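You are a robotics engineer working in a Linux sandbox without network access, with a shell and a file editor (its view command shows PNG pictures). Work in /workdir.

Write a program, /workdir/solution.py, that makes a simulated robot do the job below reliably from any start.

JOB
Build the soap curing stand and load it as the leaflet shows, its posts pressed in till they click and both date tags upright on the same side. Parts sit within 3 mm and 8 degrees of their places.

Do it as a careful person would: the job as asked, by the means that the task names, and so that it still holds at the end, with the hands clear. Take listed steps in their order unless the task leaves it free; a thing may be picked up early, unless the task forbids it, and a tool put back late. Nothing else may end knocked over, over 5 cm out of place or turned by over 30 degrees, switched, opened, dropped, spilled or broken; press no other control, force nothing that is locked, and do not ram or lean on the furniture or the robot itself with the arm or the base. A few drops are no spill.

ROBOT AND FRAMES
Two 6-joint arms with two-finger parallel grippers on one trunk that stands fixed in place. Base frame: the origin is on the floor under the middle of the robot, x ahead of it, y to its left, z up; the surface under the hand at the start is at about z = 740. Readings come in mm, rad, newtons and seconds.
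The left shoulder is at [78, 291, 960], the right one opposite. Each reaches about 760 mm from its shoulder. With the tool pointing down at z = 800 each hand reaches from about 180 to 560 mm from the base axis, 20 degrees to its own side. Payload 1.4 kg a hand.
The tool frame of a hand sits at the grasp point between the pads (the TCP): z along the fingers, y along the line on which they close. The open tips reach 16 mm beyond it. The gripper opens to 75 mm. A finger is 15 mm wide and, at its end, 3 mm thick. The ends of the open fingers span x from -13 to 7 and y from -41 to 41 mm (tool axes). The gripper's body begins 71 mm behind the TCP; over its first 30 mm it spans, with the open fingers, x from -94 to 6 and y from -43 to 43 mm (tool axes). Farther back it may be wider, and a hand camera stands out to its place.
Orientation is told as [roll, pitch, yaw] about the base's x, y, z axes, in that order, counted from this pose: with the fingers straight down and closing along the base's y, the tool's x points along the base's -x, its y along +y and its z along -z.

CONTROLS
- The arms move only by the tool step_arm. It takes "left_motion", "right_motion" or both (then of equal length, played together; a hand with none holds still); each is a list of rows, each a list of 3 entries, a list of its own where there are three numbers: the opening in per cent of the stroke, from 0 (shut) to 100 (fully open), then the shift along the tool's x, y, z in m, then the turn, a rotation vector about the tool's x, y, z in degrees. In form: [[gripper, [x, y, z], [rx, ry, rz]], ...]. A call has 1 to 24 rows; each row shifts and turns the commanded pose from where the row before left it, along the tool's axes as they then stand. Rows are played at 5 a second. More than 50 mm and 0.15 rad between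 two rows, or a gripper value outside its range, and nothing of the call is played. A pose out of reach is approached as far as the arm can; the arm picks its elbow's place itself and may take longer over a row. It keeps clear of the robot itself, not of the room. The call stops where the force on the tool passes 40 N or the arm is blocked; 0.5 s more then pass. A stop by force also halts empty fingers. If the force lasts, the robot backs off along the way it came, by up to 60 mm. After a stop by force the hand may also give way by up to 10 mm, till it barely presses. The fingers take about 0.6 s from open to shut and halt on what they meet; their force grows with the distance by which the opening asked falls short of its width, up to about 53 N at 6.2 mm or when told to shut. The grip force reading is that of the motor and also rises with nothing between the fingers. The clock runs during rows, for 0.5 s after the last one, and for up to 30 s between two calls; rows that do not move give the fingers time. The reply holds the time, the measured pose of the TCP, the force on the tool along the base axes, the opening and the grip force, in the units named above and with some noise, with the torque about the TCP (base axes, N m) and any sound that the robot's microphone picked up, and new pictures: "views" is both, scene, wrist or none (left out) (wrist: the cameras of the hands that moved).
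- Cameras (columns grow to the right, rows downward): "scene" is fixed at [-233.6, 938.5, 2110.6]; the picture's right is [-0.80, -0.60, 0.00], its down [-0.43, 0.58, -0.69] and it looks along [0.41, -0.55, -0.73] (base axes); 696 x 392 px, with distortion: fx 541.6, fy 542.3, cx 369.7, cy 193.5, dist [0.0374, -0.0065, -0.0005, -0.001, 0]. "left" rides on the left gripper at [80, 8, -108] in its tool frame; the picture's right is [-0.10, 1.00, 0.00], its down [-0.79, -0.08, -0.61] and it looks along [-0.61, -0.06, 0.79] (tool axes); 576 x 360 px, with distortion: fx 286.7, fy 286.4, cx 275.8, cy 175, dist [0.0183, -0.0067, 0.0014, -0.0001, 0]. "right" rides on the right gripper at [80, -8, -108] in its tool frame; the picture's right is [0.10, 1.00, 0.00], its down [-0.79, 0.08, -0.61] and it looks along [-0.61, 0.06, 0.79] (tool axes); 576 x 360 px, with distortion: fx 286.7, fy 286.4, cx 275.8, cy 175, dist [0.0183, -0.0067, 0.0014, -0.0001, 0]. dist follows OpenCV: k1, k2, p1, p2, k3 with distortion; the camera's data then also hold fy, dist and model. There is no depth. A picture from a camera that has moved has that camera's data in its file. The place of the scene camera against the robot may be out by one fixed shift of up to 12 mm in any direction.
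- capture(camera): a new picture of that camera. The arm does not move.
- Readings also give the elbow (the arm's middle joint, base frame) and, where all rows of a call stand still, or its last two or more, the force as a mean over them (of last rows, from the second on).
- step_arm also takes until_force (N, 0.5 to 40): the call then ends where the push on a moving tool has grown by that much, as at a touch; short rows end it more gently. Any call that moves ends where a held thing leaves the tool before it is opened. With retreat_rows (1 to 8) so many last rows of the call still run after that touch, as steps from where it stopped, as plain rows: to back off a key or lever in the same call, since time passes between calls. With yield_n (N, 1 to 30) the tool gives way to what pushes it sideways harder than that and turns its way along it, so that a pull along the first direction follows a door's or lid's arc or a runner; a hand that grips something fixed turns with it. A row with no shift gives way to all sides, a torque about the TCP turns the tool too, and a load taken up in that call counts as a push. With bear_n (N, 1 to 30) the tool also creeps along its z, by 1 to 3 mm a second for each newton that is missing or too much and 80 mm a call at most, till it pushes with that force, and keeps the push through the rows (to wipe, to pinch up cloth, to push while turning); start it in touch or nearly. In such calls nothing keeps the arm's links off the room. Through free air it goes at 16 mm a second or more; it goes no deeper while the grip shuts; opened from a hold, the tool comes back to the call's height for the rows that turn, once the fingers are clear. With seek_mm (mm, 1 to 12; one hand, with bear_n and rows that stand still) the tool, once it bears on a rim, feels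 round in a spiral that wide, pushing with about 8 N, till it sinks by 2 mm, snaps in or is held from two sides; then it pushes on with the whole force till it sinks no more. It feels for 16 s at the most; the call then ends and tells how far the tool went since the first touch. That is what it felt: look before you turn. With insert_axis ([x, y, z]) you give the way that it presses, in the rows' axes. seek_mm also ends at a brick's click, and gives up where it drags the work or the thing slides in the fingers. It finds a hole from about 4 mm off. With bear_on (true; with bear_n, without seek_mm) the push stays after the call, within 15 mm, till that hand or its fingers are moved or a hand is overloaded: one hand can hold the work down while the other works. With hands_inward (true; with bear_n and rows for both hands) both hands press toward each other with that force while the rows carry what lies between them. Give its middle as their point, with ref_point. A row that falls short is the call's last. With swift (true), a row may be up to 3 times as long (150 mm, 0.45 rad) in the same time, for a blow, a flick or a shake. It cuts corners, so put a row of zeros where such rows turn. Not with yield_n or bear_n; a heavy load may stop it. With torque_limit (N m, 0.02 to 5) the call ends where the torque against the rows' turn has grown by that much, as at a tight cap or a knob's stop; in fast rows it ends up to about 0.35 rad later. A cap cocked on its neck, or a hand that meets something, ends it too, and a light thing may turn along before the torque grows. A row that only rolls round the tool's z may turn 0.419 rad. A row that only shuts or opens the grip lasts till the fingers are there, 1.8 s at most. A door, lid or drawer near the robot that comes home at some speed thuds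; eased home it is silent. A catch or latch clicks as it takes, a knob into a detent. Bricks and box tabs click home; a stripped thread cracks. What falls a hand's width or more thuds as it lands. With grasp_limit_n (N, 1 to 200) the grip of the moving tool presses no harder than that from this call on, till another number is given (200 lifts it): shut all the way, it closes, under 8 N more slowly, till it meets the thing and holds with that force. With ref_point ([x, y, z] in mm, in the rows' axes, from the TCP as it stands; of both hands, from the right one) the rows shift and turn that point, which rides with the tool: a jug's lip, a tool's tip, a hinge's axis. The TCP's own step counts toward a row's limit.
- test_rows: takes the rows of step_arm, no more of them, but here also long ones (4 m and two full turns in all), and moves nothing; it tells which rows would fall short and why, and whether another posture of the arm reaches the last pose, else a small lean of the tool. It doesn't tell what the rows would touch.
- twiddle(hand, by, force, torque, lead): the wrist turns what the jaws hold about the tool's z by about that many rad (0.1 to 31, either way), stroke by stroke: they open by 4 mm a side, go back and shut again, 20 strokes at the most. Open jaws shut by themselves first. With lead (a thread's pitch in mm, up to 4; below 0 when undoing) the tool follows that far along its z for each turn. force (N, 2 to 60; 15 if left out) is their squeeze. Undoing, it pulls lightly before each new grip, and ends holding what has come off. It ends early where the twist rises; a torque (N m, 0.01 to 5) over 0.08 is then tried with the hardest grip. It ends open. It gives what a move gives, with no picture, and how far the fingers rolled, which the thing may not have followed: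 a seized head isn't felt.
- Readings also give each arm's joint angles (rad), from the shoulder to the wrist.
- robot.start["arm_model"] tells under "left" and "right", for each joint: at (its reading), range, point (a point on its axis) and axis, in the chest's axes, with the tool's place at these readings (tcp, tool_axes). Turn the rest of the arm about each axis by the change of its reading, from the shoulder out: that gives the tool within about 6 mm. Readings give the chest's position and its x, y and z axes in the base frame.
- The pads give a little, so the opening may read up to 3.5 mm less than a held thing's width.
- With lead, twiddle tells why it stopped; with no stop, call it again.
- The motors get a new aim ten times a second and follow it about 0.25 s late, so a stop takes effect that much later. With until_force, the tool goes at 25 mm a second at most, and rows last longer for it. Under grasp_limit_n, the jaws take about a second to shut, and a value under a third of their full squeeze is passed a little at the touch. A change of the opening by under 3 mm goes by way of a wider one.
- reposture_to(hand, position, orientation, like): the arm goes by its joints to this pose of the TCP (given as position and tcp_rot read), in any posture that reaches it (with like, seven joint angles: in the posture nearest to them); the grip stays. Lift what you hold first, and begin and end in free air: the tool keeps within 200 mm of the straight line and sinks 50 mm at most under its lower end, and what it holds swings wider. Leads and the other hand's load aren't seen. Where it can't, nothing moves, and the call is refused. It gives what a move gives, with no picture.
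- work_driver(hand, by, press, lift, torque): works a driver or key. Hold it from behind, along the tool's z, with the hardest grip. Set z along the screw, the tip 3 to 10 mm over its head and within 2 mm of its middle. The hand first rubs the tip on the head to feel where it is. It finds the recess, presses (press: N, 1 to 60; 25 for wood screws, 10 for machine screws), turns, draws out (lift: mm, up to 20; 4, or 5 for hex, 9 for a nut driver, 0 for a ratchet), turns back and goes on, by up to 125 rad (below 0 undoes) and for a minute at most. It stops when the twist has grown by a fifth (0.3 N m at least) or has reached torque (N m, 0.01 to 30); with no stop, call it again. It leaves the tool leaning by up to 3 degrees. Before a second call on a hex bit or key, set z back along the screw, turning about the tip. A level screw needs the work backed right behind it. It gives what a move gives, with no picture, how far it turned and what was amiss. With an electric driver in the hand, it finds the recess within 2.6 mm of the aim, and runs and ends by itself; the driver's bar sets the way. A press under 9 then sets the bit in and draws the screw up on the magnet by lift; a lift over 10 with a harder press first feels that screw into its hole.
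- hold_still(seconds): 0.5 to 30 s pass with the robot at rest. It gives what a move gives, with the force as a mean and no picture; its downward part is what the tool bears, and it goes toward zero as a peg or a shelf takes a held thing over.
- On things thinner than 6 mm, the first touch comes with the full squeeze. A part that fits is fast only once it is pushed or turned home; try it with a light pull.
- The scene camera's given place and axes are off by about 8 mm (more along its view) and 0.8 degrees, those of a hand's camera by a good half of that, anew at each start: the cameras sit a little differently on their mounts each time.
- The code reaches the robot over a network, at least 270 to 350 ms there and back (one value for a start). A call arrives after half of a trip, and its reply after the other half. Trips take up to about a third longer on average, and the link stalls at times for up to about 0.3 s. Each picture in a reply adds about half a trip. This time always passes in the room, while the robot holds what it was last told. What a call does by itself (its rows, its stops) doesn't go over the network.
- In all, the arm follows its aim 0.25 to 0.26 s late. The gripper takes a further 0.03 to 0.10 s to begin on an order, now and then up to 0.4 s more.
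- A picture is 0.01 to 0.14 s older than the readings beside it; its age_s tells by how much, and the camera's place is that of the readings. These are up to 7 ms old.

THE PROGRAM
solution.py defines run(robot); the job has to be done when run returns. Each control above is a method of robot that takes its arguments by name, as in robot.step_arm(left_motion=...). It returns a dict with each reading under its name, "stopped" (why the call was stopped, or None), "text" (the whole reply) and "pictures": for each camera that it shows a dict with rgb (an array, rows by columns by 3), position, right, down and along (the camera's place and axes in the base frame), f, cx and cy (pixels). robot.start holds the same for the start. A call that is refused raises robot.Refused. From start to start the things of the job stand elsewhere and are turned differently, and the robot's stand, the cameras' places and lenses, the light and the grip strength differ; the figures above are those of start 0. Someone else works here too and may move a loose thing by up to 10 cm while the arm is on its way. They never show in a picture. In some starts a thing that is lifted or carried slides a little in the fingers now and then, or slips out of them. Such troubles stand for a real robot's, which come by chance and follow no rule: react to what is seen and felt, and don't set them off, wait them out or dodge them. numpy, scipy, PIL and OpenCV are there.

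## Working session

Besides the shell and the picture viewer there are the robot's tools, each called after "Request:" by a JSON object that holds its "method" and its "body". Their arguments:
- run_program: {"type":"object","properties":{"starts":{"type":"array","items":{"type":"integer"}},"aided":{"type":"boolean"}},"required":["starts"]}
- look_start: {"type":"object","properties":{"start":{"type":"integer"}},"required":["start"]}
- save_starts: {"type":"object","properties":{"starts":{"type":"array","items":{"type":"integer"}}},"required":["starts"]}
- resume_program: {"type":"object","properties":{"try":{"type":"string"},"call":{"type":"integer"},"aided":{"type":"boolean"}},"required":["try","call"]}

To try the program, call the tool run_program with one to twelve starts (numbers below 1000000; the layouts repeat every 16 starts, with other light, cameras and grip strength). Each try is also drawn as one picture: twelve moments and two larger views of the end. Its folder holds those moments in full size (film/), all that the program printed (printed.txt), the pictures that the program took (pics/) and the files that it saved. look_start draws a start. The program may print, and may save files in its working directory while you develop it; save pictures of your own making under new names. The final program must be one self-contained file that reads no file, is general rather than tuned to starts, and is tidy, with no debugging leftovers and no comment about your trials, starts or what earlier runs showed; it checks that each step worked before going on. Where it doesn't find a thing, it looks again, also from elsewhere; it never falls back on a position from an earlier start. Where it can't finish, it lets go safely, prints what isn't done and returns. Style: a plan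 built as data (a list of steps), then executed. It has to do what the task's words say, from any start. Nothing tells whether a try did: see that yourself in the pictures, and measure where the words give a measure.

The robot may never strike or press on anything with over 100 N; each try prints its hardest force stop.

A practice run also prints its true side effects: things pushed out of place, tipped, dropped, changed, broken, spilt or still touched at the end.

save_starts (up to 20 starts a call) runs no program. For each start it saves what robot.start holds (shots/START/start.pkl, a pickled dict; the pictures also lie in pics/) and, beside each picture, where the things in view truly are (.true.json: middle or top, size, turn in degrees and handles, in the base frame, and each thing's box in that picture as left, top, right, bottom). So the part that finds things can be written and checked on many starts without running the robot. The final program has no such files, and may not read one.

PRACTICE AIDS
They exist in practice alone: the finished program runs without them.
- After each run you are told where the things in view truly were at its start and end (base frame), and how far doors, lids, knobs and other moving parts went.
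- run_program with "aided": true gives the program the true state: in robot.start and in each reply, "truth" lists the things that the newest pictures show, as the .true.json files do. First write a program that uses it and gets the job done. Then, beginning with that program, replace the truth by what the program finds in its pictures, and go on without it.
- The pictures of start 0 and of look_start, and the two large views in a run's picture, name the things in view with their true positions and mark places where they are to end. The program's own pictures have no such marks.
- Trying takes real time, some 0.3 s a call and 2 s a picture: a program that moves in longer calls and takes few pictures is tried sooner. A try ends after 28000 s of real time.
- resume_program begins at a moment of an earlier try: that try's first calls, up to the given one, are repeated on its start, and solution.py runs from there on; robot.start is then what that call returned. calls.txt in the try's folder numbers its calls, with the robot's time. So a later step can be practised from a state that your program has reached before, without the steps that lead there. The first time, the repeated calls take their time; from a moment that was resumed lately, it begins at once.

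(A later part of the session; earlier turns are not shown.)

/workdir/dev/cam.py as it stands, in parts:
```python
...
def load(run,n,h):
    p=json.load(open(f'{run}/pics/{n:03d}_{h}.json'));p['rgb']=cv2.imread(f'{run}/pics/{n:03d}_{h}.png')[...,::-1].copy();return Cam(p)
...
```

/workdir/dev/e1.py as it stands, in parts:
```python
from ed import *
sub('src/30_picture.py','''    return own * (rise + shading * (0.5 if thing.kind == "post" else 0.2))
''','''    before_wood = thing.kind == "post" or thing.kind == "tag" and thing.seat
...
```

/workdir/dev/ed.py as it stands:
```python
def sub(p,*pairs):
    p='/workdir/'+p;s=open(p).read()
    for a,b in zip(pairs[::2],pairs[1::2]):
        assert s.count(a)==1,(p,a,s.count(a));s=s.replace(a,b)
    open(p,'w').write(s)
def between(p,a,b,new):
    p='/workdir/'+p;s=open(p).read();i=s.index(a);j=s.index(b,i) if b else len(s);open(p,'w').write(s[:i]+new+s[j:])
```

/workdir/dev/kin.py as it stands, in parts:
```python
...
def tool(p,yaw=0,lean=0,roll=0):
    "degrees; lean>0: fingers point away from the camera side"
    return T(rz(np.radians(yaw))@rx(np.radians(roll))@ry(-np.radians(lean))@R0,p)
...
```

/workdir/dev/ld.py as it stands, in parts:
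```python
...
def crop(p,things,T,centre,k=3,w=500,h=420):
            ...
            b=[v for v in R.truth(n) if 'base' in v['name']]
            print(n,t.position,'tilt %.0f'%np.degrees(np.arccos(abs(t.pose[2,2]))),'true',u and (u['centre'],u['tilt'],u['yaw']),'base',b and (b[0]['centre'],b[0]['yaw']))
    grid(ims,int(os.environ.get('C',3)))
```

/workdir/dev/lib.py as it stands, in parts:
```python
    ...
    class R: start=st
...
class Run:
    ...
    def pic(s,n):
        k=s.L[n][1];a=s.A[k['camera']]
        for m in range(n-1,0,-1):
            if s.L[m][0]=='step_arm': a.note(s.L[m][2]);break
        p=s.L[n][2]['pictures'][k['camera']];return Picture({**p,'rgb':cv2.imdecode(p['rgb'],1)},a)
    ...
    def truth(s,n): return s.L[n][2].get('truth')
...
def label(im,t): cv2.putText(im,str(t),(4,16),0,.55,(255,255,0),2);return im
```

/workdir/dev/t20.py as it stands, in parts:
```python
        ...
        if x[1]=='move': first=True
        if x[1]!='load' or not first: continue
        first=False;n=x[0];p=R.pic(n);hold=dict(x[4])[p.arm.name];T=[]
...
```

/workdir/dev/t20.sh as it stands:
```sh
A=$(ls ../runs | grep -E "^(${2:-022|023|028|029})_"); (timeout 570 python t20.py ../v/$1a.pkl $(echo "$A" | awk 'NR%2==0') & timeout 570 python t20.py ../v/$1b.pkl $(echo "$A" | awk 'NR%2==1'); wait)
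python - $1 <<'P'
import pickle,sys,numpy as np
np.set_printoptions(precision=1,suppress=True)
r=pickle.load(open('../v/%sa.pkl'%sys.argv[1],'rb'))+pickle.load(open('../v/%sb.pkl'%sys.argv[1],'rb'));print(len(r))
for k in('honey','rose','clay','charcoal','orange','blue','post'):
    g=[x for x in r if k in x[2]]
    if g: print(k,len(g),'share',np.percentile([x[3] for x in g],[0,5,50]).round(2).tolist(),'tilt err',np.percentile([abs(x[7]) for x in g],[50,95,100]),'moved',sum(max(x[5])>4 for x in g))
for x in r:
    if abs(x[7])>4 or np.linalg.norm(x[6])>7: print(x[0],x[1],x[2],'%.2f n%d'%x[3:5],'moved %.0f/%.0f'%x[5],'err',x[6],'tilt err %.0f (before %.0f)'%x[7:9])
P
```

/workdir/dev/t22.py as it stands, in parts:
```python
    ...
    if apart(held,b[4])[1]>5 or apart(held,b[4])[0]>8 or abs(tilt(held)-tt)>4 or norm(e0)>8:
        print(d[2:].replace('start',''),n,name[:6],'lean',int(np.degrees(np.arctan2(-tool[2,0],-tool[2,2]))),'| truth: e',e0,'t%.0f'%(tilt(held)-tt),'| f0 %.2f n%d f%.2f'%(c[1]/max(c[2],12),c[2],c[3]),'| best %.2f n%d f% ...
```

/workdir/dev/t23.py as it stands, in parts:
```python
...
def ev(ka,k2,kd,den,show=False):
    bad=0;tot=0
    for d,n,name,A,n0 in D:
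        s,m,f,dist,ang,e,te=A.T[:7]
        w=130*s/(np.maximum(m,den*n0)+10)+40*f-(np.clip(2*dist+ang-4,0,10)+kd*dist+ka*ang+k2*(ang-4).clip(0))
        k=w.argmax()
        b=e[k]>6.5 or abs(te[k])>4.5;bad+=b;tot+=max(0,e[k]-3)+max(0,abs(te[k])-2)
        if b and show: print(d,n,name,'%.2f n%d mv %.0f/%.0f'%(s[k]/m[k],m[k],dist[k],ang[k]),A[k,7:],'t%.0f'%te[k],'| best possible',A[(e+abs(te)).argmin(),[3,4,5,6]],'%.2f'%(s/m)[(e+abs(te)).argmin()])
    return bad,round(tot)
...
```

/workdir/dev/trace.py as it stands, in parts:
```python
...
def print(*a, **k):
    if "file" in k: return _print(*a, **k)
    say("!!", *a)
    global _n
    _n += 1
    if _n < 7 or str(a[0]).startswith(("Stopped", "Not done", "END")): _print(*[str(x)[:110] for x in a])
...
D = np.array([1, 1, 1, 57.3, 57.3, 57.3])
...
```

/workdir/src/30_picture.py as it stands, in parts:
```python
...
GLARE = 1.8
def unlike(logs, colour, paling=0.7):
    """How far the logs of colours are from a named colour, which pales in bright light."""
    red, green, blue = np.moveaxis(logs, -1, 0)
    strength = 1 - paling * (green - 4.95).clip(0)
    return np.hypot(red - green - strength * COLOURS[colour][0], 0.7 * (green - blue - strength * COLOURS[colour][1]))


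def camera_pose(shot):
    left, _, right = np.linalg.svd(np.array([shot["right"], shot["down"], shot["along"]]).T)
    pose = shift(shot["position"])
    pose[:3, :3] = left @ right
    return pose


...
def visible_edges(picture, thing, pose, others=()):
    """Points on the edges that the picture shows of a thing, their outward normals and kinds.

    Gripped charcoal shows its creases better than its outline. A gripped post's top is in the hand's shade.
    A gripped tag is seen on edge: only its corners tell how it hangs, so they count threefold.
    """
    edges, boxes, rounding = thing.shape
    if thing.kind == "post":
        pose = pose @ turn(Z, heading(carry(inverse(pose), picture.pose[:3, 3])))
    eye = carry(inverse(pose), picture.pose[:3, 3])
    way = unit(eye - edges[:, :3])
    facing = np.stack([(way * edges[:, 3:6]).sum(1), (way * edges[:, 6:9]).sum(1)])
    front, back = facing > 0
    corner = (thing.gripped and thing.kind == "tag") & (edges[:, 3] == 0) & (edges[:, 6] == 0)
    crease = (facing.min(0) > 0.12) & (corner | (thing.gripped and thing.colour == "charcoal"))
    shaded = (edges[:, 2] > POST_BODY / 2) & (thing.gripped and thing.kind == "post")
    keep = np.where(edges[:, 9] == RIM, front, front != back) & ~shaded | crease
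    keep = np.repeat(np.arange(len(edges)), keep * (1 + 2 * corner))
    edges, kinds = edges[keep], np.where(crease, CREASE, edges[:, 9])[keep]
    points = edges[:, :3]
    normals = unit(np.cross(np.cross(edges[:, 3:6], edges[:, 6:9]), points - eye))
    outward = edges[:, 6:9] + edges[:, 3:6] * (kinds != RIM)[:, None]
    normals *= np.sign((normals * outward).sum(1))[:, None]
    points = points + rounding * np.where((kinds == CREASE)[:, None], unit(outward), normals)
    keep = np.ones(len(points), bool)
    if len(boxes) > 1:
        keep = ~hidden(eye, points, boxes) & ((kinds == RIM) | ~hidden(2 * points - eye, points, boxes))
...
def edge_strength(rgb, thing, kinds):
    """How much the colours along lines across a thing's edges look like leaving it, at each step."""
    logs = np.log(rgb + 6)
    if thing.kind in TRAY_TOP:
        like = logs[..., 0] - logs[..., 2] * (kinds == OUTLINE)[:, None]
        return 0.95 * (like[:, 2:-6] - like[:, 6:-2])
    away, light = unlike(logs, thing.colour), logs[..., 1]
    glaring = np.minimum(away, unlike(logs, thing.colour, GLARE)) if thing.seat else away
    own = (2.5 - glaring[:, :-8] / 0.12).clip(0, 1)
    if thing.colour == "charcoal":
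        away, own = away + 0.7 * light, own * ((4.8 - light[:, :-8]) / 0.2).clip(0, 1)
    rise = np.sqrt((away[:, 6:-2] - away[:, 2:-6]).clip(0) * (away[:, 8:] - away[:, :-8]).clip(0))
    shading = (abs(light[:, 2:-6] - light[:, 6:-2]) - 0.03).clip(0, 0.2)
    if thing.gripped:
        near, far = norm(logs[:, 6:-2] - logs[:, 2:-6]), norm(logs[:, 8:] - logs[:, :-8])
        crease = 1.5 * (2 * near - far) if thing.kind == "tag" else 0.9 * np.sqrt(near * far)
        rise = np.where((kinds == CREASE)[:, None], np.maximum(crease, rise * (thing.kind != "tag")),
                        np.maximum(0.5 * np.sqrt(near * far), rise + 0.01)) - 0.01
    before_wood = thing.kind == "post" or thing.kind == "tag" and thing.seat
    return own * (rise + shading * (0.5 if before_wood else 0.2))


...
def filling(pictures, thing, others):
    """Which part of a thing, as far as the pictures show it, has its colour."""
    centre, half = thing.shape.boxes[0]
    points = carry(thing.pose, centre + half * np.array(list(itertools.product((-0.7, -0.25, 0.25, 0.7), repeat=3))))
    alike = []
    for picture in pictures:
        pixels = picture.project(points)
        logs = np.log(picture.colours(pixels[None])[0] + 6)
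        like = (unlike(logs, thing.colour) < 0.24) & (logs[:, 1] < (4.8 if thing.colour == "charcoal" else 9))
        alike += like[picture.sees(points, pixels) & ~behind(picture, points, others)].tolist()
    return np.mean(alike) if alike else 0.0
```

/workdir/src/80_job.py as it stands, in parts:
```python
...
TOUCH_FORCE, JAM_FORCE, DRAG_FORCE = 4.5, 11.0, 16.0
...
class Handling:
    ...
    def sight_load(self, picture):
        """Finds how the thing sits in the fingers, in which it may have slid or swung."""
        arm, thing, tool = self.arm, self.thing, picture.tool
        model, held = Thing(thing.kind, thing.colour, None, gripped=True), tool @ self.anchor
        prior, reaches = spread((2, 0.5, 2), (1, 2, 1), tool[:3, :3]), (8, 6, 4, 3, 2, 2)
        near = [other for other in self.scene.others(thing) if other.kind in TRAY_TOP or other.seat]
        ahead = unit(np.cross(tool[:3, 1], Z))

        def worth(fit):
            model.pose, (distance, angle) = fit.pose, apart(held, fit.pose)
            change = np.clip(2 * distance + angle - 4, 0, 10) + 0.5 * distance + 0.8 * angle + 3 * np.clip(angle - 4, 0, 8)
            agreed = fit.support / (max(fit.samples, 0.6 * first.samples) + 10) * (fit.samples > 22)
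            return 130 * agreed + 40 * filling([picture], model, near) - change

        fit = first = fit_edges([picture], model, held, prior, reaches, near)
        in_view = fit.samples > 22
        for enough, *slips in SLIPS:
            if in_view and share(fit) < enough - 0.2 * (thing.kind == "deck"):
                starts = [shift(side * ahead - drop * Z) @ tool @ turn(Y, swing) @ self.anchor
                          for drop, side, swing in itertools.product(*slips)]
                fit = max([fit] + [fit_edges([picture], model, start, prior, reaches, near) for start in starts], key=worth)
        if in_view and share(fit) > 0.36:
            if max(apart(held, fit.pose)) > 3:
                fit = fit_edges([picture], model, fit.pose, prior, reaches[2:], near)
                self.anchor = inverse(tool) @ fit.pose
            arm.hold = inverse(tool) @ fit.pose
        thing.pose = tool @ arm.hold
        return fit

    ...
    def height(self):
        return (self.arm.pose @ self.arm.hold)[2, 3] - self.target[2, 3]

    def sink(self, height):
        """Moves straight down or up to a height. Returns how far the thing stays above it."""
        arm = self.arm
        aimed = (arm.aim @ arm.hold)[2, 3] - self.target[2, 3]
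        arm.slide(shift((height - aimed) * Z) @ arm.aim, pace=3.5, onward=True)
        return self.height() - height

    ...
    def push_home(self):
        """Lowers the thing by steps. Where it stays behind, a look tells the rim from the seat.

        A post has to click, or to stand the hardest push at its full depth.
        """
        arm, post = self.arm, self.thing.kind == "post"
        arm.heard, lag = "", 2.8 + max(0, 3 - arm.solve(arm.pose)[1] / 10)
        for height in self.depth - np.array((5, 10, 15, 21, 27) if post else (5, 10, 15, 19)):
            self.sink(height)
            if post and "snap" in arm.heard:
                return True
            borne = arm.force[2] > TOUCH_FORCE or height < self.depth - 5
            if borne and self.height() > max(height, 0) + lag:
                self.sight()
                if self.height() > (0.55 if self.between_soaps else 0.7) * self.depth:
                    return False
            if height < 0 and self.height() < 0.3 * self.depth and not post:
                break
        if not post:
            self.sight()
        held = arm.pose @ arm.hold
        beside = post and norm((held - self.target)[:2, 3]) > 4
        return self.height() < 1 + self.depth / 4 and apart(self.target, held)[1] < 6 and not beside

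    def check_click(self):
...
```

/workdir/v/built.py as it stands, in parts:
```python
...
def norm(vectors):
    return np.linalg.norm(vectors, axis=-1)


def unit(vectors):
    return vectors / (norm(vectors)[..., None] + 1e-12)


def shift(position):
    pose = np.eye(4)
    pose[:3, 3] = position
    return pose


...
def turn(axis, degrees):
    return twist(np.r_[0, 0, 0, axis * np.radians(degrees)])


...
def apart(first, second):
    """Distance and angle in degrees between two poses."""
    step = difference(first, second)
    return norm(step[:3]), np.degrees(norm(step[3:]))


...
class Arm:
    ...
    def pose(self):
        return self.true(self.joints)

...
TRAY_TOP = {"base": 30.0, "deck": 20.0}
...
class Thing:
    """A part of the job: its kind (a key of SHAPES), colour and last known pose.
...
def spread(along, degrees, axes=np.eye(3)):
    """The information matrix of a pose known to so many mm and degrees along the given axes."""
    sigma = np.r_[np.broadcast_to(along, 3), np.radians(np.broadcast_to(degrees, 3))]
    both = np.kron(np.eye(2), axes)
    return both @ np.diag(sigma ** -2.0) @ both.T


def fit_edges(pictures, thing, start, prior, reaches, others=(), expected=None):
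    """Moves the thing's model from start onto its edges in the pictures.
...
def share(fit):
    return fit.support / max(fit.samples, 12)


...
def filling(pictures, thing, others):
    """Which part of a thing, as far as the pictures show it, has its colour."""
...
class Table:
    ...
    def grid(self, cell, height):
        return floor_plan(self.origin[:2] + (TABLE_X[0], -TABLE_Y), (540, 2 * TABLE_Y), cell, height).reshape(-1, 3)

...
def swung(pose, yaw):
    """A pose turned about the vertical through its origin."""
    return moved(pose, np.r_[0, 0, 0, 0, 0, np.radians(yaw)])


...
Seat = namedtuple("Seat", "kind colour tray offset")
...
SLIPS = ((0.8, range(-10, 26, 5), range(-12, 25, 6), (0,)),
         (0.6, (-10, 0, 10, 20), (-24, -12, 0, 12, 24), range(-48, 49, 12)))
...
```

View /workdir/v/a.png

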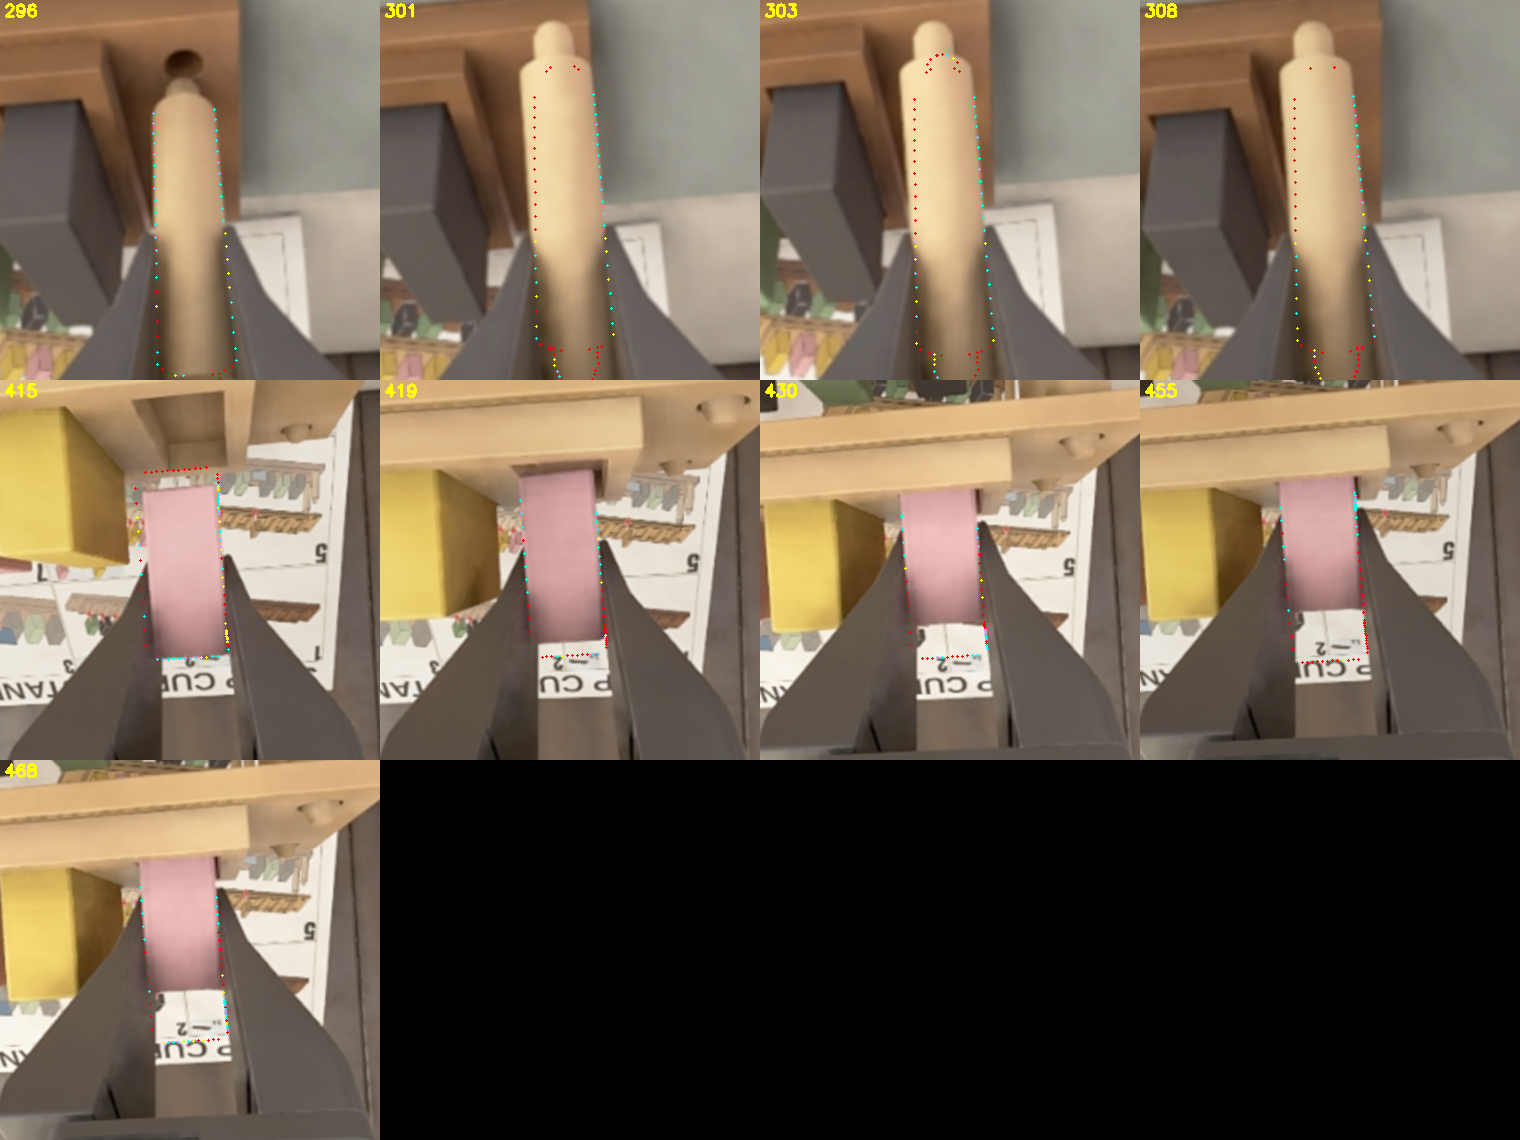

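```bash
cd /workdir/dev; sed -e "s/if x\[1\]!='load' or not first: continue/if x[1]!='load': continue/" t20.py > t29.py; sed -e 's/t20.py/t29.py/g' -e 's/022|023|028|029/030|031/' -e 's/^for x in r:/b=[x for x in r if abs(x[7])>4 or np.linalg.norm(x[6])>8];print("bad",len(b),"low",sum(x[3]<.45 for x in r))\nfor x in b[:0 if len(sys.argv)<3 else 40]:/' -e 's/python - \$1/python - $1 $3/' -e 's/if abs(x\[7\])>4 or np.linalg.norm(x\[6\])>7: print/print/' t20.sh > t29.sh; time sh t29.sh base "030|031"
python - <<'P'
from ed import *
sub('src/30_picture.py',
'''def camera_pose(shot):''','''def foreign(logs, thing):
    """How far the logs of colours are from a thing's. A seated one may glare; a held one has the white leaflet behind it."""
    away = unlike(logs, thing.colour)
    if thing.gripped and thing.kind == "soap" and thing.colour != "charcoal":
        return away + (away - unlike(logs, "grey")).clip(0)
    return np.minimum(away, unlike(logs, thing.colour, GLARE)) if thing.seat else away


def camera_pose(shot):''',
'''    glaring = np.minimum(away, unlike(logs, thing.colour, GLARE)) if thing.seat else away
    own = (2.5 - glaring[:, :-8] / 0.12).clip(0, 1)
''','''    own = (2.5 - foreign(logs[:, :-8], thing) / 0.12).clip(0, 1)
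''',
'''(unlike(logs, thing.colour) < 0.24)''','''(foreign(logs, thing) < 0.24)''')
sub('src/80_job.py',
'''            change = np.clip(2 * distance + angle - 4, 0, 10) + 0.5 * distance + 0.8 * angle + 3 * np.clip(angle - 4, 0, 8)
''','''            change = np.clip(2 * distance + angle - 4, 0, 10) + 0.4 * distance + 0.8 * angle
            change += 3 * np.clip(angle - 4, 0, 8) * (thing.kind == "soap")
''',
'''        """Finds how the thing sits in the fingers, in which it may have slid or swung."""''',
'''        """Finds how the thing sits in the fingers, in which it may have slid or swung. A soap seldom swings."""''')
P
time sh t29.sh new "030|031" 1
```

```text
782
honey 164 share [0.0, 0.7, 0.82] tilt err [0.4 0.9 3.9] moved 12
rose 205 share [0.51, 0.67, 0.8] tilt err [0.5 1.7 3. ] moved 19
clay 166 share [0.61, 0.73, 0.82] tilt err [0.4 1.2 4.1] moved 12
charcoal 179 share [0.04, 0.73, 0.82] tilt err [0.6 1.2 2. ] moved 9
orange 25 share [0.69, 0.74, 0.87] tilt err [0.6 1.3 1.4] moved 3
blue 24 share [0.81, 0.81, 0.88] tilt err [0.5 1.2 1.5] moved 1
post 19 share [0.4, 0.42, 0.74] tilt err [ 0.6 20.6 21.3] moved 1
bad 27 low 5
782
honey 164 share [0.0, 0.67, 0.82] tilt err [0.4 0.9 3.9] moved 13
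rose 205 share [0.52, 0.66, 0.8] tilt err [0.6 1.7 3. ] moved 29
clay 166 share [0.68, 0.73, 0.82] tilt err [0.4 1.2 4.1] moved 12
charcoal 179 share [0.04, 0.73, 0.82] tilt err [0.6 1.2 2. ] moved 9
orange 25 share [0.69, 0.74, 0.87] tilt err [0.6 1.3 1.4] moved 3
blue 24 share [0.81, 0.81, 0.88] tilt err [0.5 1.2 1.5] moved 1
post 19 share [0.4, 0.42, 0.74] tilt err [ 0.5 20.6 21.3] moved 2
bad 20 low 5
031_start105 292 post 0.76 n50 moved 0/0 err [ -2.1   1.4 -10.7] tilt err -0 (before -0)
031_start105 294 post 0.74 n50 moved 0/0 err [ -2.8   1.2 -11.7] tilt err -1 (before -1)
031_start105 296 post 0.75 n48 moved 0/0 err [ -3.    1.2 -13.4] tilt err -1 (before -1)
031_start105 298 post 0.50 n46 moved 0/0 err [  0.1  -1.1 -16.7] tilt err -8 (before -8)
031_start105 301 post 0.43 n52 moved 1/0 err [  2.7  -0.5 -16.1] tilt err -21 (before -21)
031_start105 303 post 0.40 n61 moved 0/0 err [  4.2   0.  -16.6] tilt err -21 (before -21)
031_start105 308 post 0.46 n50 moved 0/0 err [  4.1  -0.1 -15.7] tilt err -19 (before -19)
031_start109 426 orange tag 0.91 n46 moved 8/1 err [-1.1 -7.8  4.2] tilt err -0 (before -1)
031_start111 187 charcoal soap 0.83 n62 moved 6/1 err [ 9.2  0.2 -0.2] tilt err 1 (before 1)
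031_start111 189 charcoal soap 0.85 n59 moved 0/0 err [ 8.7 -0.6  0.2] tilt err 0 (before 0)
031_start104 415 rose soap 0.52 n78 moved 1/0 err [-12.8   3.7  -5.4] tilt err -0 (before -0)
031_start104 419 rose soap 0.74 n48 moved 6/1 err [-18.2   3.2  -8.1] tilt err -1 (before -1)
031_start104 455 rose soap 0.75 n28 moved 12/1 err [-6.   4.5 -4.1] tilt err 0 (before -0)
031_start104 488 rose soap 0.78 n43 moved 16/1 err [ 4.5  4.2 -6.1] tilt err 2 (before 0)
031_start108 115 clay soap 0.86 n45 moved 1/1 err [-0.6  0.3 -6.3] tilt err -4 (before -4)
031_start116 132 charcoal soap 0.69 n78 moved 4/1 err [-17.    1.9  -6.5] tilt err 1 (before 0)
031_start116 137 charcoal soap 0.75 n48 moved 0/0 err [-18.4   1.1  -7.8] tilt err -1 (before -1)
031_start116 142 charcoal soap 0.69 n49 moved 0/0 err [-18.5   1.1  -7. ] tilt err -1 (before -1)
031_start116 148 charcoal soap 0.73 n49 moved 0/0 err [-17.6   1.7  -7.1] tilt err -1 (before -0)
031_start116 155 charcoal soap 0.69 n49 moved 0/0 err [-18.8   1.6  -7. ] tilt err -0 (before -1)
real	2m18.277s
user	4m26.225s
sys	0m0.807s

real	2m25.555s
user	4m36.341s
sys	0m0.551s
```

```bash
cd /workdir/dev; cat > t30.py <<'P'
from ld import *
np.set_printoptions(precision=1)
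ims=[]
for a in sys.argv[1:]:
    d,n=a.split('#');n=int(n);R=Run(d.replace('_','_start'));x=[y for y in R.S if y[0]==n and y[1]=='load'][0]
    p=R.pic(n);hold=dict(x[4])[p.arm.name];T=[]
    for k,c,M,seat in x[3]: T.append(Thing(k,c,M));T[-1].seat=seat and Seat(*seat)
    mv=[y for y in R.S if y[0]<=n and y[1].startswith('confirm')][-1][1][8:]
    t=min([t for t in T if t.name==mv and not t.seat],key=lambda t:norm(t.position-(p.tool@hold)[:3,3]));tool=p.tool;held=tool@hold
    u=min([u for u in R.truth(n) if t.kind in u['name']],key=lambda u:norm(np.array(u['centre'])-held[:3,3]))
    model=Thing(t.kind,t.colour,None,gripped=True);prior,reaches=spread((2,0.5,2),(1,2,1),tool[:3,:3]),(8,6,4,3,2,2)
    near=[o for o in T if o is not t and (o.kind in TRAY_TOP or o.seat)];ahead=unit(np.cross(tool[:3,1],Z));C=[]
    for enough,*slips in SLIPS:
        for st in itertools.product(*slips):
            drop,side,swing=st;f=fit_edges([p],model,shift(side*ahead-drop*Z)@tool@turn(Y,swing)@hold,prior,reaches,near);model.pose=f.pose
            C.append((f,filling([p],model,near),st))
    tilt=lambda M:np.degrees(np.arccos(min(1,abs(M[2,2]))))
    err=lambda c:norm(c[0].pose[:3,3]-u['centre'])+abs(tilt(c[0].pose)-min(u['tilt'],180-u['tilt']))
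    print(a,t.name)
    A=sorted(C,key=lambda c:-(130*c[0].support/(c[0].samples+10)+40*c[1]))[:3];B=sorted([c for c in C if err(c)<min(map(err,C))+5],key=lambda c:-share(c[0]))[:2]
    for c in A+B: print('  ',c[2],'%.2f n%d f%.2f'%(share(c[0]),c[0].samples,c[1]),'mv %.0f/%.0f'%apart(held,c[0].pose),c[0].pose[:3,3]-u['centre'],'tilt %.0f'%tilt(c[0].pose))
    f0=fit_edges([p],model,held,prior,reaches,near)
    for M in (f0.pose,A[0][0].pose,B[0][0].pose):
        m=Thing(t.kind,t.colour,M,gripped=True);ims.append(label(crop(p,[m],near+[m],held[:3,3],2,w=300,h=400),a))
grid(ims,6)
P
timeout 300 python t30.py 031_105#301 031_116#132 031_104#415 023_24#426
```

```text
031_105#301 post
   (-10, 12, 24) 0.55 n67 f1.00 mv 11/25 [ 0.8 -0.8 -4.8] tilt 26
   (-10, 12, -36) 0.53 n54 f1.00 mv 34/36 [31.2 -0.2  2.8] tilt 34
   (20, -12, 0) 0.53 n52 f1.00 mv 23/1 [ -8.3  -0.5 -35.1] tilt 1
   (-10, 12, 24) 0.55 n67 f1.00 mv 11/25 [ 0.8 -0.8 -4.8] tilt 26
   (-10, -12, -24) 0.40 n54 f1.00 mv 14/24 [ 2.1 -0.6 -1.4] tilt 22
031_116#132 charcoal soap
   (0, 24, 12) 0.74 n48 f1.00 mv 21/10 [ 0.9  1.8 -8.6] tilt 10
   (0, 0, -12) 0.67 n78 f1.00 mv 1/9 [-18.2   1.6  -2.1] tilt 9
   (0, 24, -12) 0.63 n78 f1.00 mv 25/11 [ 6.   1.9 -0. ] tilt 10
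   (0, 18, 0) 0.67 n48 f1.00 mv 19/0 [ 0.2  1.8 -3.4] tilt 0
   (0, 24, 0) 0.67 n48 f1.00 mv 22/0 [ 2.5  1.8 -3.7] tilt 0
031_104#415 rose soap
   (0, 12, 12) 0.70 n78 f1.00 mv 11/13 [ -4.3   4.1 -10.3] tilt 13
   (0, 18, 0) 0.65 n78 f1.00 mv 17/1 [ 2.5  3.4 -4.2] tilt 1
   (0, 12, 0) 0.64 n78 f1.00 mv 13/1 [-1.2  3.6 -4.3] tilt 1
   (0, 18, 0) 0.65 n78 f1.00 mv 17/1 [ 2.5  3.4 -4.2] tilt 1
   (0, 12, 0) 0.64 n78 f1.00 mv 13/1 [-1.2  3.6 -4.3] tilt 1
023_24#426 rose soap
   (0, 12, -12) 0.75 n78 f1.00 mv 14/7 [-2.2  0.5 -0.2] tilt 7
   (0, 18, 0) 0.66 n78 f1.00 mv 16/1 [-0.1  0.3 -4. ] tilt 1
   (5, 18, 0) 0.65 n78 f1.00 mv 16/2 [ 0.3  0.3 -5. ] tilt 3
   (0, 18, 0) 0.66 n78 f1.00 mv 16/1 [-0.1  0.3 -4. ] tilt 1
   (5, 18, 0) 0.65 n78 f1.00 mv 16/2 [ 0.3  0.3 -5. ] tilt 3
```

View /workdir/v/a.png

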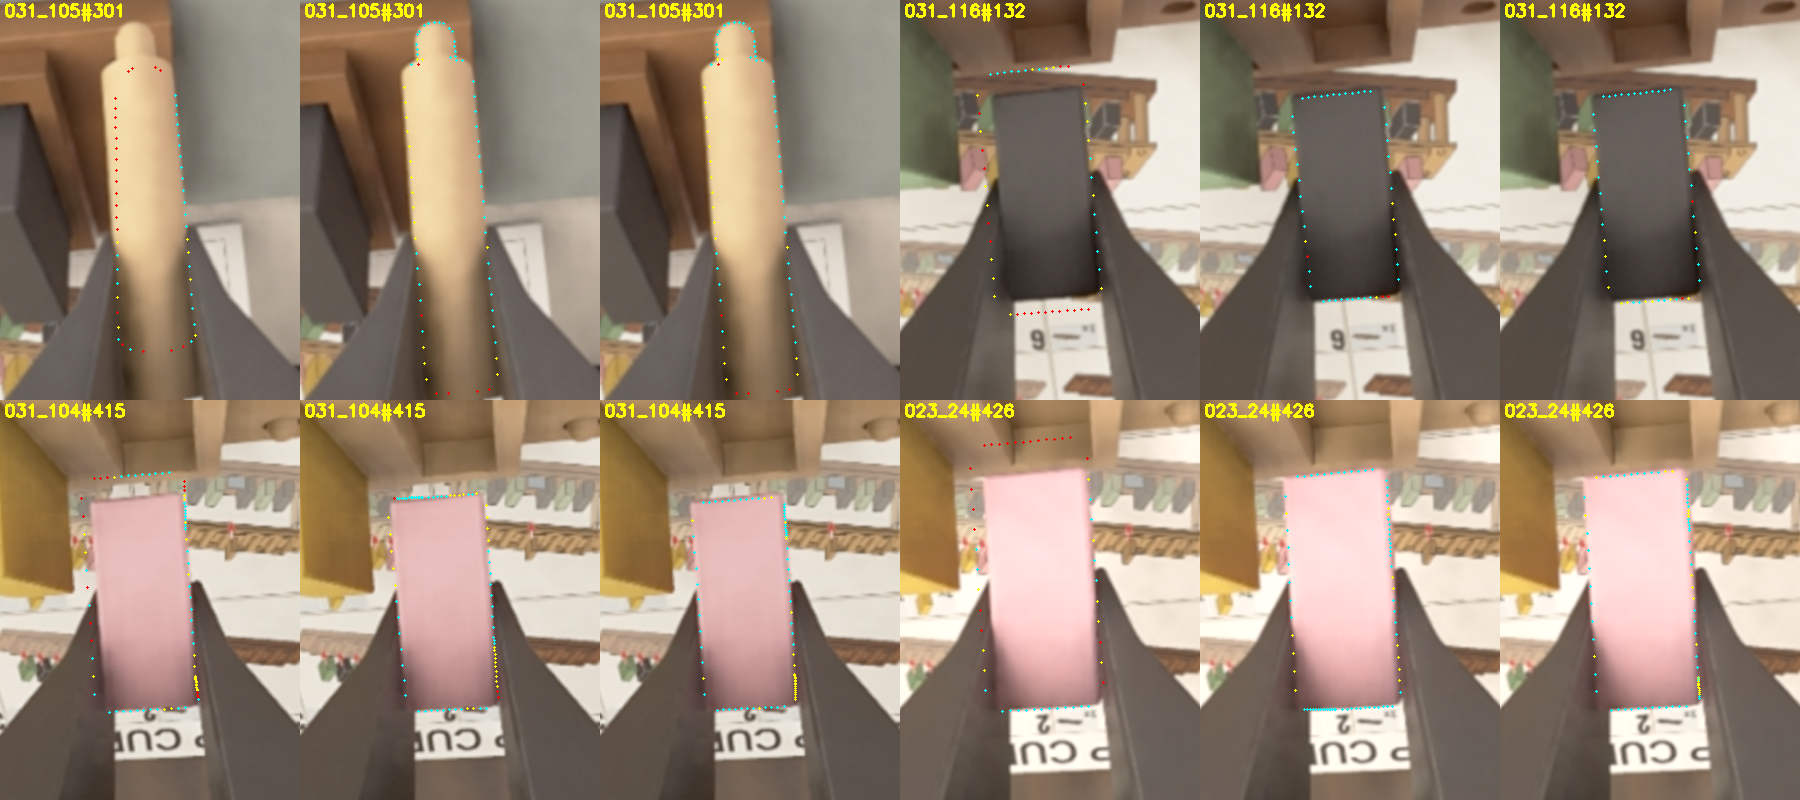

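```bash
cd /workdir/dev; python - <<'P'
from ed import *
sub('src/30_picture.py',
'''    keep = np.repeat(np.arange(len(edges)), keep * (1 + 2 * corner))
''','''    if thing.gripped and thing.kind == "soap":
        keep &= np.arange(len(edges)) * 0.618 % 1 < 1.5 * norm(np.cross(way, np.cross(edges[:, 3:6], edges[:, 6:9])))
    keep = np.repeat(np.arange(len(edges)), keep * (1 + 2 * corner))
''',
'''    A gripped tag is seen on edge: only its corners tell how it hangs, so they count threefold.
''','''    A gripped tag is seen on edge: only its corners tell how it hangs, so they count threefold.
    A gripped soap's edges are thinned out where they are seen end on.
''')
P
cat > t31.py <<'P'
import re,glob,numpy as np
rows=[]
for f in sorted(glob.glob('/workdir/runs/0[23][0-9]_*/log.txt')):
    if int(f.split('/')[3][:3])<22: continue
    cur=[];push=False;F=0;post=False
    for l in open(f):
        if l.startswith('MOVE'): post=l.startswith('MOVE post');cur=[];push=False
        if not post: continue
        m=re.search(r' F \[([^\]]*)\]',l)
        if m: F=float(m.group(1).split()[2])
        m=re.search(r'sunk to (-?\d+) \[([^\]]*)\]',l)
        if m:
            v=np.array(m.group(2).split(),float);push=int(m.group(1))<8
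            if push: cur.append((int(m.group(1)),round(float(np.hypot(*v[:2])),1),float(v[2]),F))
        if 'HOME' in l or 'PECK' in l: rows.append((f.split('/')[3],l.split()[0],'snap' in l,cur));cur=[]
ok=[r for r in rows if r[2]]
print(len(ok),'lateral of snapped',np.percentile([max([c[1] for c in r[3][:-1]]+[0]) for r in ok],[50,90,99,100]),'steps',np.bincount([len(r[3]) for r in ok]))
for r in rows:
    if not r[2] and (len(r[3])>2 or r[1]=='HOME'): print(r)
P
timeout 60 python t31.py; sh t29.sh new "030|031" 1 | grep -v " post "; sh t20.sh new3 | tail -12
```

```text
235 lateral of snapped [1.    1.8   3.132 4.1  ] steps [  0   2   8 171  53   1]
('024_start39', 'PECK', False, [(7, 1.4, 8.1, 0.6), (2, 0.9, 4.2, 2.1), (-3, 0.6, 3.6, 3.8), (-9, 1.5, 3.6, 6.5), (-15, 3.7, 3.1, 10.3)])
('024_start39', 'HOME', False, [(7, 1.3, 10.4, 0.5), (2, 1.7, 5.5, 1.3), (-3, 2.6, 2.8, 3.0), (-9, 1.4, 2.0, 6.5), (-15, 0.8, 1.0, 7.7)])
('024_start39', 'HOME', False, [(7, 0.8, 11.4, 1.3), (2, 1.3, 4.9, 1.2), (-3, 0.9, 2.6, 4.9), (-9, 1.0, 2.1, 7.2), (-15, 2.9, 0.9, 8.8)])
('027_start50', 'PECK', False, [(7, 2.5, 9.0, 3.4), (2, 3.4, 7.7, 7.3), (-3, 3.0, 6.2, 8.6), (-9, 2.9, 6.2, 12.5), (-15, 3.0, 5.9, 15.0)])
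('027_start50', 'PECK', False, [(7, 3.2, 11.2, 6.4), (2, 3.4, 10.3, 8.2), (-3, 4.2, 6.7, 8.9), (-9, 3.6, 5.5, 10.9), (-15, 2.4, 4.5, 13.7)])
('027_start50', 'PECK', False, [(7, 1.8, 10.2, 3.8), (2, 2.0, 8.7, 7.1), (-3, 3.9, 5.8, 8.2), (-9, 3.2, 5.2, 9.9), (-15, 3.0, 4.7, 13.1)])
('027_start50', 'PECK', False, [(7, 2.5, 10.7, -0.6), (2, 3.0, 8.2, 2.8), (-3, 4.0, 5.8, 4.8), (-9, 3.2, 5.3, 9.4), (-15, 3.3, 4.8, 12.5)])
('027_start50', 'HOME', False, [(7, 1.6, 10.1, -1.5), (2, 1.9, 5.6, -1.0), (-3, 3.4, 2.3, -0.1), (-9, 4.6, -1.8, -0.4), (-15, 5.6, -4.3, 5.0)])
('027_start50', 'HOME', False, [(7, 1.1, 7.8, 1.0), (2, 2.2, 3.9, 0.9), (-3, 1.6, -0.3, 2.6), (-9, 2.0, -1.1, 5.0), (-15, 2.9, -1.8, 9.2)])
('027_start57', 'PECK', False, [(7, 0.4, 10.3, 1.4), (2, 0.0, 6.7, 2.9), (-3, 1.5, 6.0, 5.5), (-9, 1.4, 5.0, 7.4), (-15, 3.3, 4.7, 9.4)])
('027_start57', 'PECK', False, [(7, 0.9, 13.1, 2.3), (2, 1.0, 8.7, 4.1), (-3, 5.5, 5.9, 4.2), (-9, 6.2, 4.7, 6.5), (-15, 5.0, 4.3, 11.3)])
('027_start57', 'PECK', False, [(7, 0.4, 13.8, 2.0), (2, 0.7, 8.6, 2.3), (-3, 7.0, 5.8, 2.5), (-9, 8.1, 4.6, 5.8), (-15, 6.5, 4.4, 7.7)])
('027_start57', 'HOME', False, [(7, 10.9, -2.1, 3.9), (2, 10.9, -2.3, 4.6), (-3, 9.8, -3.9, 6.1), (-9, 8.9, -5.8, 8.3), (-15, 8.7, -6.9, 8.2)])
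('027_start57', 'PECK', False, [(7, 0.7, 9.1, 2.8), (2, 1.8, 8.2, 4.4), (-3, 2.1, 7.4, 7.2), (-9, 5.2, 6.8, 10.1), (-15, 9.8, 6.7, 12.8)])
('027_start57', 'HOME', False, [(7, 1.6, 6.9, 0.9), (2, 1.7, 6.2, 2.3), (-3, 1.2, 1.0, 3.4), (-9, 0.8, -0.1, 5.4), (-15, 2.1, -1.3, 8.1)])
('029_start89', 'HOME', False, [(7, 1.2, 10.0, -0.6), (2, 1.0, 5.4, 0.9), (-3, 1.7, 0.7, 1.2), (-9, 1.1, -2.3, 3.8), (-15, 1.7, -4.0, 9.7)])
('031_start105', 'PECK', False, [(7, 1.4, 14.3, 17.7), (2, 6.9, 7.4, 12.0), (-3, 7.5, 5.6, 16.1), (-9, 8.4, 4.8, 24.9), (-15, 21.2, 2.9, 24.0)])
('031_start105', 'HOME', False, [(7, 1.5, 10.6, 0.4), (2, 1.1, 5.3, 0.5), (-3, 2.1, 0.4, -0.1), (-9, 1.9, -4.7, 0.8), (-15, 1.6, -11.1, 1.3)])
782
honey 164 share [0.0, 0.69, 0.84] tilt err [0.4 1.  3.9] moved 12
rose 205 share [0.6, 0.67, 0.82] tilt err [0.5 1.7 3. ] moved 36
clay 166 share [0.67, 0.76, 0.83] tilt err [0.4 1.1 4.3] moved 10
charcoal 179 share [0.04, 0.7, 0.83] tilt err [0.6 1.2 2.2] moved 12
orange 25 share [0.69, 0.74, 0.87] tilt err [0.6 1.3 1.4] moved 3
blue 24 share [0.81, 0.81, 0.88] tilt err [0.5 1.2 1.5] moved 1
post 19 share [0.4, 0.42, 0.74] tilt err [ 0.5 20.6 21.3] moved 2
bad 15 low 5
031_start109 426 orange tag 0.91 n46 moved 8/1 err [-1.1 -7.8  4.2] tilt err -0 (before -1)
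031_start111 189 charcoal soap 0.83 n48 moved 0/0 err [ 8.6 -0.5  0.2] tilt err 0 (before 0)
031_start104 488 rose soap 0.73 n30 moved 15/0 err [-1.2  5.  -6.3] tilt err 1 (before 0)
031_start108 115 clay soap 0.93 n25 moved 5/1 err [ 4.6 -0.1 -5.7] tilt err -4 (before -4)
031_start116 132 charcoal soap 0.60 n56 moved 4/1 err [-17.1   1.9  -6.5] tilt err 1 (before 0)
031_start116 137 charcoal soap 0.73 n36 moved 0/0 err [-18.3   1.1  -7.8] tilt err -1 (before -1)
031_start116 148 charcoal soap 0.69 n37 moved 0/0 err [-17.6   1.8  -7.1] tilt err -0 (before -0)
031_start116 155 charcoal soap 0.59 n37 moved 0/0 err [-18.8   1.6  -7. ] tilt err -0 (before -1)
blue 30 share [0.77, 0.8, 0.86] tilt err [0.6 1.1 1.4] moved 0
post 9 share [0.66, 0.67, 0.74] tilt err [0.5 0.8 1. ] moved 0
022_start22 406 rose soap 0.63 n65 moved 8/0 err [-0.6 -7.2 -7.3] tilt err -1 (before -1)
028_start73 202 clay soap 0.48 n55 moved 7/0 err [-6.2  1.2  0.3] tilt err 15 (before 15)
028_start79 137 clay soap 0.75 n51 moved 2/2 err [-2.8 -0.   2.9] tilt err -9 (before -11)
029_start81 393 honey soap 0.68 n48 moved 18/1 err [ 5.7 -4.3 -1.2] tilt err 0 (before -1)
029_start89 132 clay soap 0.45 n54 moved 1/1 err [-6.   1.9  3.6] tilt err 16 (before 15)
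029_start92 157 clay soap 0.59 n52 moved 0/1 err [-2.8 -1.8  0.5] tilt err -6 (before -6)
029_start92 296 clay soap 0.60 n52 moved 1/0 err [-1.8  0.1  1. ] tilt err -6 (before -6)
028_start78 335 rose soap 0.73 n57 moved 1/0 err [-4.1  0.6  0. ] tilt err -4 (before -4)
029_start84 165 charcoal soap 0.87 n51 moved 14/1 err [-4.1  0.4  4. ] tilt err -12 (before -12)
029_start88 462 rose soap 0.75 n58 moved 11/1 err [-0.8  2.9  3.3] tilt err -9 (before -9)
```

```bash
cd /workdir/dev; cat > t32.py <<'P'
import pickle,sys,numpy as np
np.set_printoptions(precision=1,suppress=True)
L=lambda k:{(x[0],x[1]):x for h in 'ab' for x in pickle.load(open('../v/%s%s.pkl'%(k,h),'rb'))}
A,B=L(sys.argv[1]),L(sys.argv[2]);K=[k for k in A if k in B];print(len(K))
for c in('honey','rose','clay','charcoal'):
    g=[k for k in K if c in A[k][2]]
    print(c,[np.percentile([np.linalg.norm(D[k][6]) for k in g],[50,90,99]) for D in(A,B)])
for k in K:
    a,b=np.linalg.norm(A[k][6]),np.linalg.norm(B[k][6])
    if b>a+2.5: print('worse',k,A[k][2],A[k][6],'%.2f'%A[k][3],'>',B[k][6],'%.2f n%d'%B[k][3:5],'moved %.0f'%B[k][5][0])
print('better',sum(np.linalg.norm(A[k][6])>np.linalg.norm(B[k][6])+2.5 for k in K))
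P
python t32.py base new; python t32.py new2 new3
```

```text
782
honey [array([2.2, 3.7, 4.7]), array([2.2, 3.7, 4.7])]
rose [array([ 2.8,  5.1, 14.2]), array([2.8, 4.9, 7. ])]
clay [array([2.4, 4. , 6.1]), array([2.4, 4.2, 5.5])]
charcoal [array([ 2.4,  4. , 19.9]), array([ 2.4,  3.8, 19.2])]
worse ('030_start96', 135) charcoal soap [ 0.6 -0.7 -0.7] 0.83 > [ 3.6 -0.5 -1.2] 0.83 n56 moved 5
better 15
481
honey [array([2.4, 4.1, 5.5]), array([2.4, 4.1, 5.5])]
rose [array([2.5, 4.7, 6. ]), array([2.5, 4.7, 6.3])]
clay [array([2.1, 3.8, 9.4]), array([2.1, 3.8, 6.1])]
charcoal [array([2.3, 4. , 5.1]), array([2.3, 4. , 5.1])]
worse ('022_start22', 406) rose soap [-0.9  0.9 -2.4] 0.62 > [-0.6 -7.2 -7.3] 0.63 n65 moved 8
worse ('029_start92', 601) rose soap [ 0.1  1.1 -3.4] 0.71 > [-6.2  1.1 -0.5] 0.64 n53 moved 11
better 4
```

```bash
cd /workdir/dev; python - <<'P'
from ed import *
sub('src/80_job.py',
'''                if self.height() > (0.55 if self.between_soaps else 0.7) * self.depth:
                    return False
''','''                if self.height() > (0.55 if self.between_soaps else 0.7) * self.depth or post and self.aside() > 5:
                    return False
''',
'''        held = arm.pose @ arm.hold
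        beside = post and norm((held - self.target)[:2, 3]) > 4
        return self.height() < 1 + self.depth / 4 and apart(self.target, held)[1] < 6 and not beside
''','''        elif self.aside() > 4 or arm.force[2] < TOUCH_FORCE:
            return False
        return self.height() < 1 + self.depth / 4 and apart(self.target, arm.pose @ arm.hold)[1] < 6
''',
'''    def sink(self, height):''','''    def aside(self):
        return norm((self.arm.pose @ self.arm.hold - self.target)[:2, 3])

    def sink(self, height):''')
P
cd ..; sed -n '/def push_home/,/def check_click/p' src/80_job.py; sed -n '197,226p' runs/031_start113/log.txt | cut -c1-150; sed -n '170,179p' runs/031_start105/log.txt | cut -c1-150
```

```text
    def push_home(self):
        """Lowers the thing by steps. Where it stays behind, a look tells the rim from the seat.

        A post has to click, or to stand the hardest push at its full depth.
        """
        arm, post = self.arm, self.thing.kind == "post"
        arm.heard, lag = "", 2.8 + max(0, 3 - arm.solve(arm.pose)[1] / 10)
        for height in self.depth - np.array((5, 10, 15, 21, 27) if post else (5, 10, 15, 19)):
            self.sink(height)
            if post and "snap" in arm.heard:
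                return True
            borne = arm.force[2] > TOUCH_FORCE or height < self.depth - 5
            if borne and self.height() > max(height, 0) + lag:
                self.sight()
                if self.height() > (0.55 if self.between_soaps else 0.7) * self.depth or post and self.aside() > 5:
                    return False
            if height < 0 and self.height() < 0.3 * self.depth and not post:
                break
        if not post:
            self.sight()
        elif self.aside() > 4 or arm.force[2] < TOUCH_FORCE:
            return False
        return self.height() < 1 + self.depth / 4 and apart(self.target, arm.pose @ arm.hold)[1] < 6

    def check_click(self):
MOVE charcoal soap [ 737.2 -334.6  761.7] right w70 lean 53>52 askew 0 cost 9.7 STAGE [ 494.1 -292.9  771. ]
   #133 t279/301/30 r n11  [ 701.5 -325.8  837.2] F [-3.2 -1.  -0.7] w 74.7 0.1  
   #134 picture right
  confirm charcoal soap [-3.3  0.2 -0.  -0.2  0.1  0.4] share 0.45 n57
   #135 t281/303/30 r n5 until=18 [ 708.9 -327.1  817. ] F [-4.7 -1.2  0.1] w 74.7 0.1  
   #136 picture right
  confirm charcoal soap [-0.3 -0.6  0.1 -0.2  0.2  0.1] share 0.50 n76
   #137 t283/305/30 r n1  [ 710.8 -327.1  813.1] F [-5.2  0.1  1.2] w 74.7 0.0  
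   #138 t284/305/30 r n1  [ 713.1 -328.3  813.5] F [-5.4  0.   0.8] w 74.7 0.2  
   #139 t285/306/30 r n1  [ 713.1 -327.3  813.3] F [-4.4 -0.3  0.3] w 74.7 0.1  
   #140 t286/306/30 r n1  [ 709.9 -327.6  809.9] F [ 4.6 -0.9 -1.2] w 74.7 0.2  
   #141 t288/307/30 r n6 until=18 [ 727.7 -331.6  793.1] F [-5.7  0.1  2.5] w 74.7 0.0  
   #142 t289/308/30 r n2 until=18 [ 725.3 -331.   787.2] F [-7.5  0.3  3.7] w 74.7 0.1  
   #143 t292/311/30 r n1 grasp=40 [ 722.7 -329.1  781.7] F [-0.3  0.1  0.3] w 0.2 10.0  
   #144 t294/311/30 r n1  [ 722.7 -329.5  781.7] F [ 0.5 -0.3 -0.5] w 74.6 0.0  
   #145 t296/313/30 r n6  [ 698.7 -322.9  832.6] F [ 6.8  0.7 -1. ] w 74.6 0.0  
  MISLAY charcoal soap [ 733.7 -335.   761.7]
!! Trying again: the charcoal soap was not gripped well
   #146 t299/315/30 r n8  [ 628.5 -264.3  911.5] F [-5.7 -1.7 -1.1] w 33.8 0.0  
   #147 picture right
   #148 t305/318/30 r n24  [ 620.1 -391.3  911.7] F [4.9 0.2 0.7] w 0.0 17.3  
   #149 t306/319/30 r n1  [ 620.7 -394.9  912.2] F [-5.9  1.5 -1.1] w 0.0 17.8  
   #150 picture right
   #151 t309/321/30 r n9  [ 606.7 -327.1  908.8] F [-4.5  0.  -1.2] w 0.0 17.0  
   #152 picture right
  STOCK [('honey ', 2), ('charco', 'L')]
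  FOUND [('charcoal soap', [751.0, -367.0, 762.0], [-0.0, -0.01, 1.0], False)] lost []
MOVE charcoal soap [ 750.5 -367.3  761.9] right w0 lean 60>60 askew 0 cost -25.5 STAGE [ 690.8 -361.5  761.9]
   #153 t319/336/38 r n6  [ 711.  -338.2  852.3] F [-6.   0.6  0.8] w 0.0 17.4  
   #154 picture right
MOVE clay soap [ 684.8 -484.1  751.5] right w50 lean 44>-45 askew 20 cost 16.9 STAGE [ 464.1 -311.7  781. ]
   #120 t263/287/36 r n17  [ 654.  -437.9  818.5] F [-7.6  0.8  0.1] w 74.7 0.1  
   #121 picture right
  confirm clay soap [ 0.3  0.3 -0.4 -0.6  0.3  0.1] share 0.95 n63
   #122 t267/290/36 r n12 until=18 [ 667.6 -456.2  764.4] F [-6.9  0.9  0.9] w 74.7 0.2  
   #123 t270/292/36 r n1 grasp=40 [ 667.6 -456.6  760.9] F [-0.4  0.7 -1.6] w 0.0 25.3  
   #124 t271/293/36 r n1  [ 667.8 -456.4  762.4] F [ 4.9 -0.5  1.5] w 74.5 0.1  
   #125 t273/295/36 r n6  [ 656.9 -437.2  814.8] F [ 7.3 -0.5 -2. ] w 74.5 0.0  
  MISLAY clay soap [ 685.1 -483.8  751.1]
!! Trying again: the clay soap was not gripped well
```

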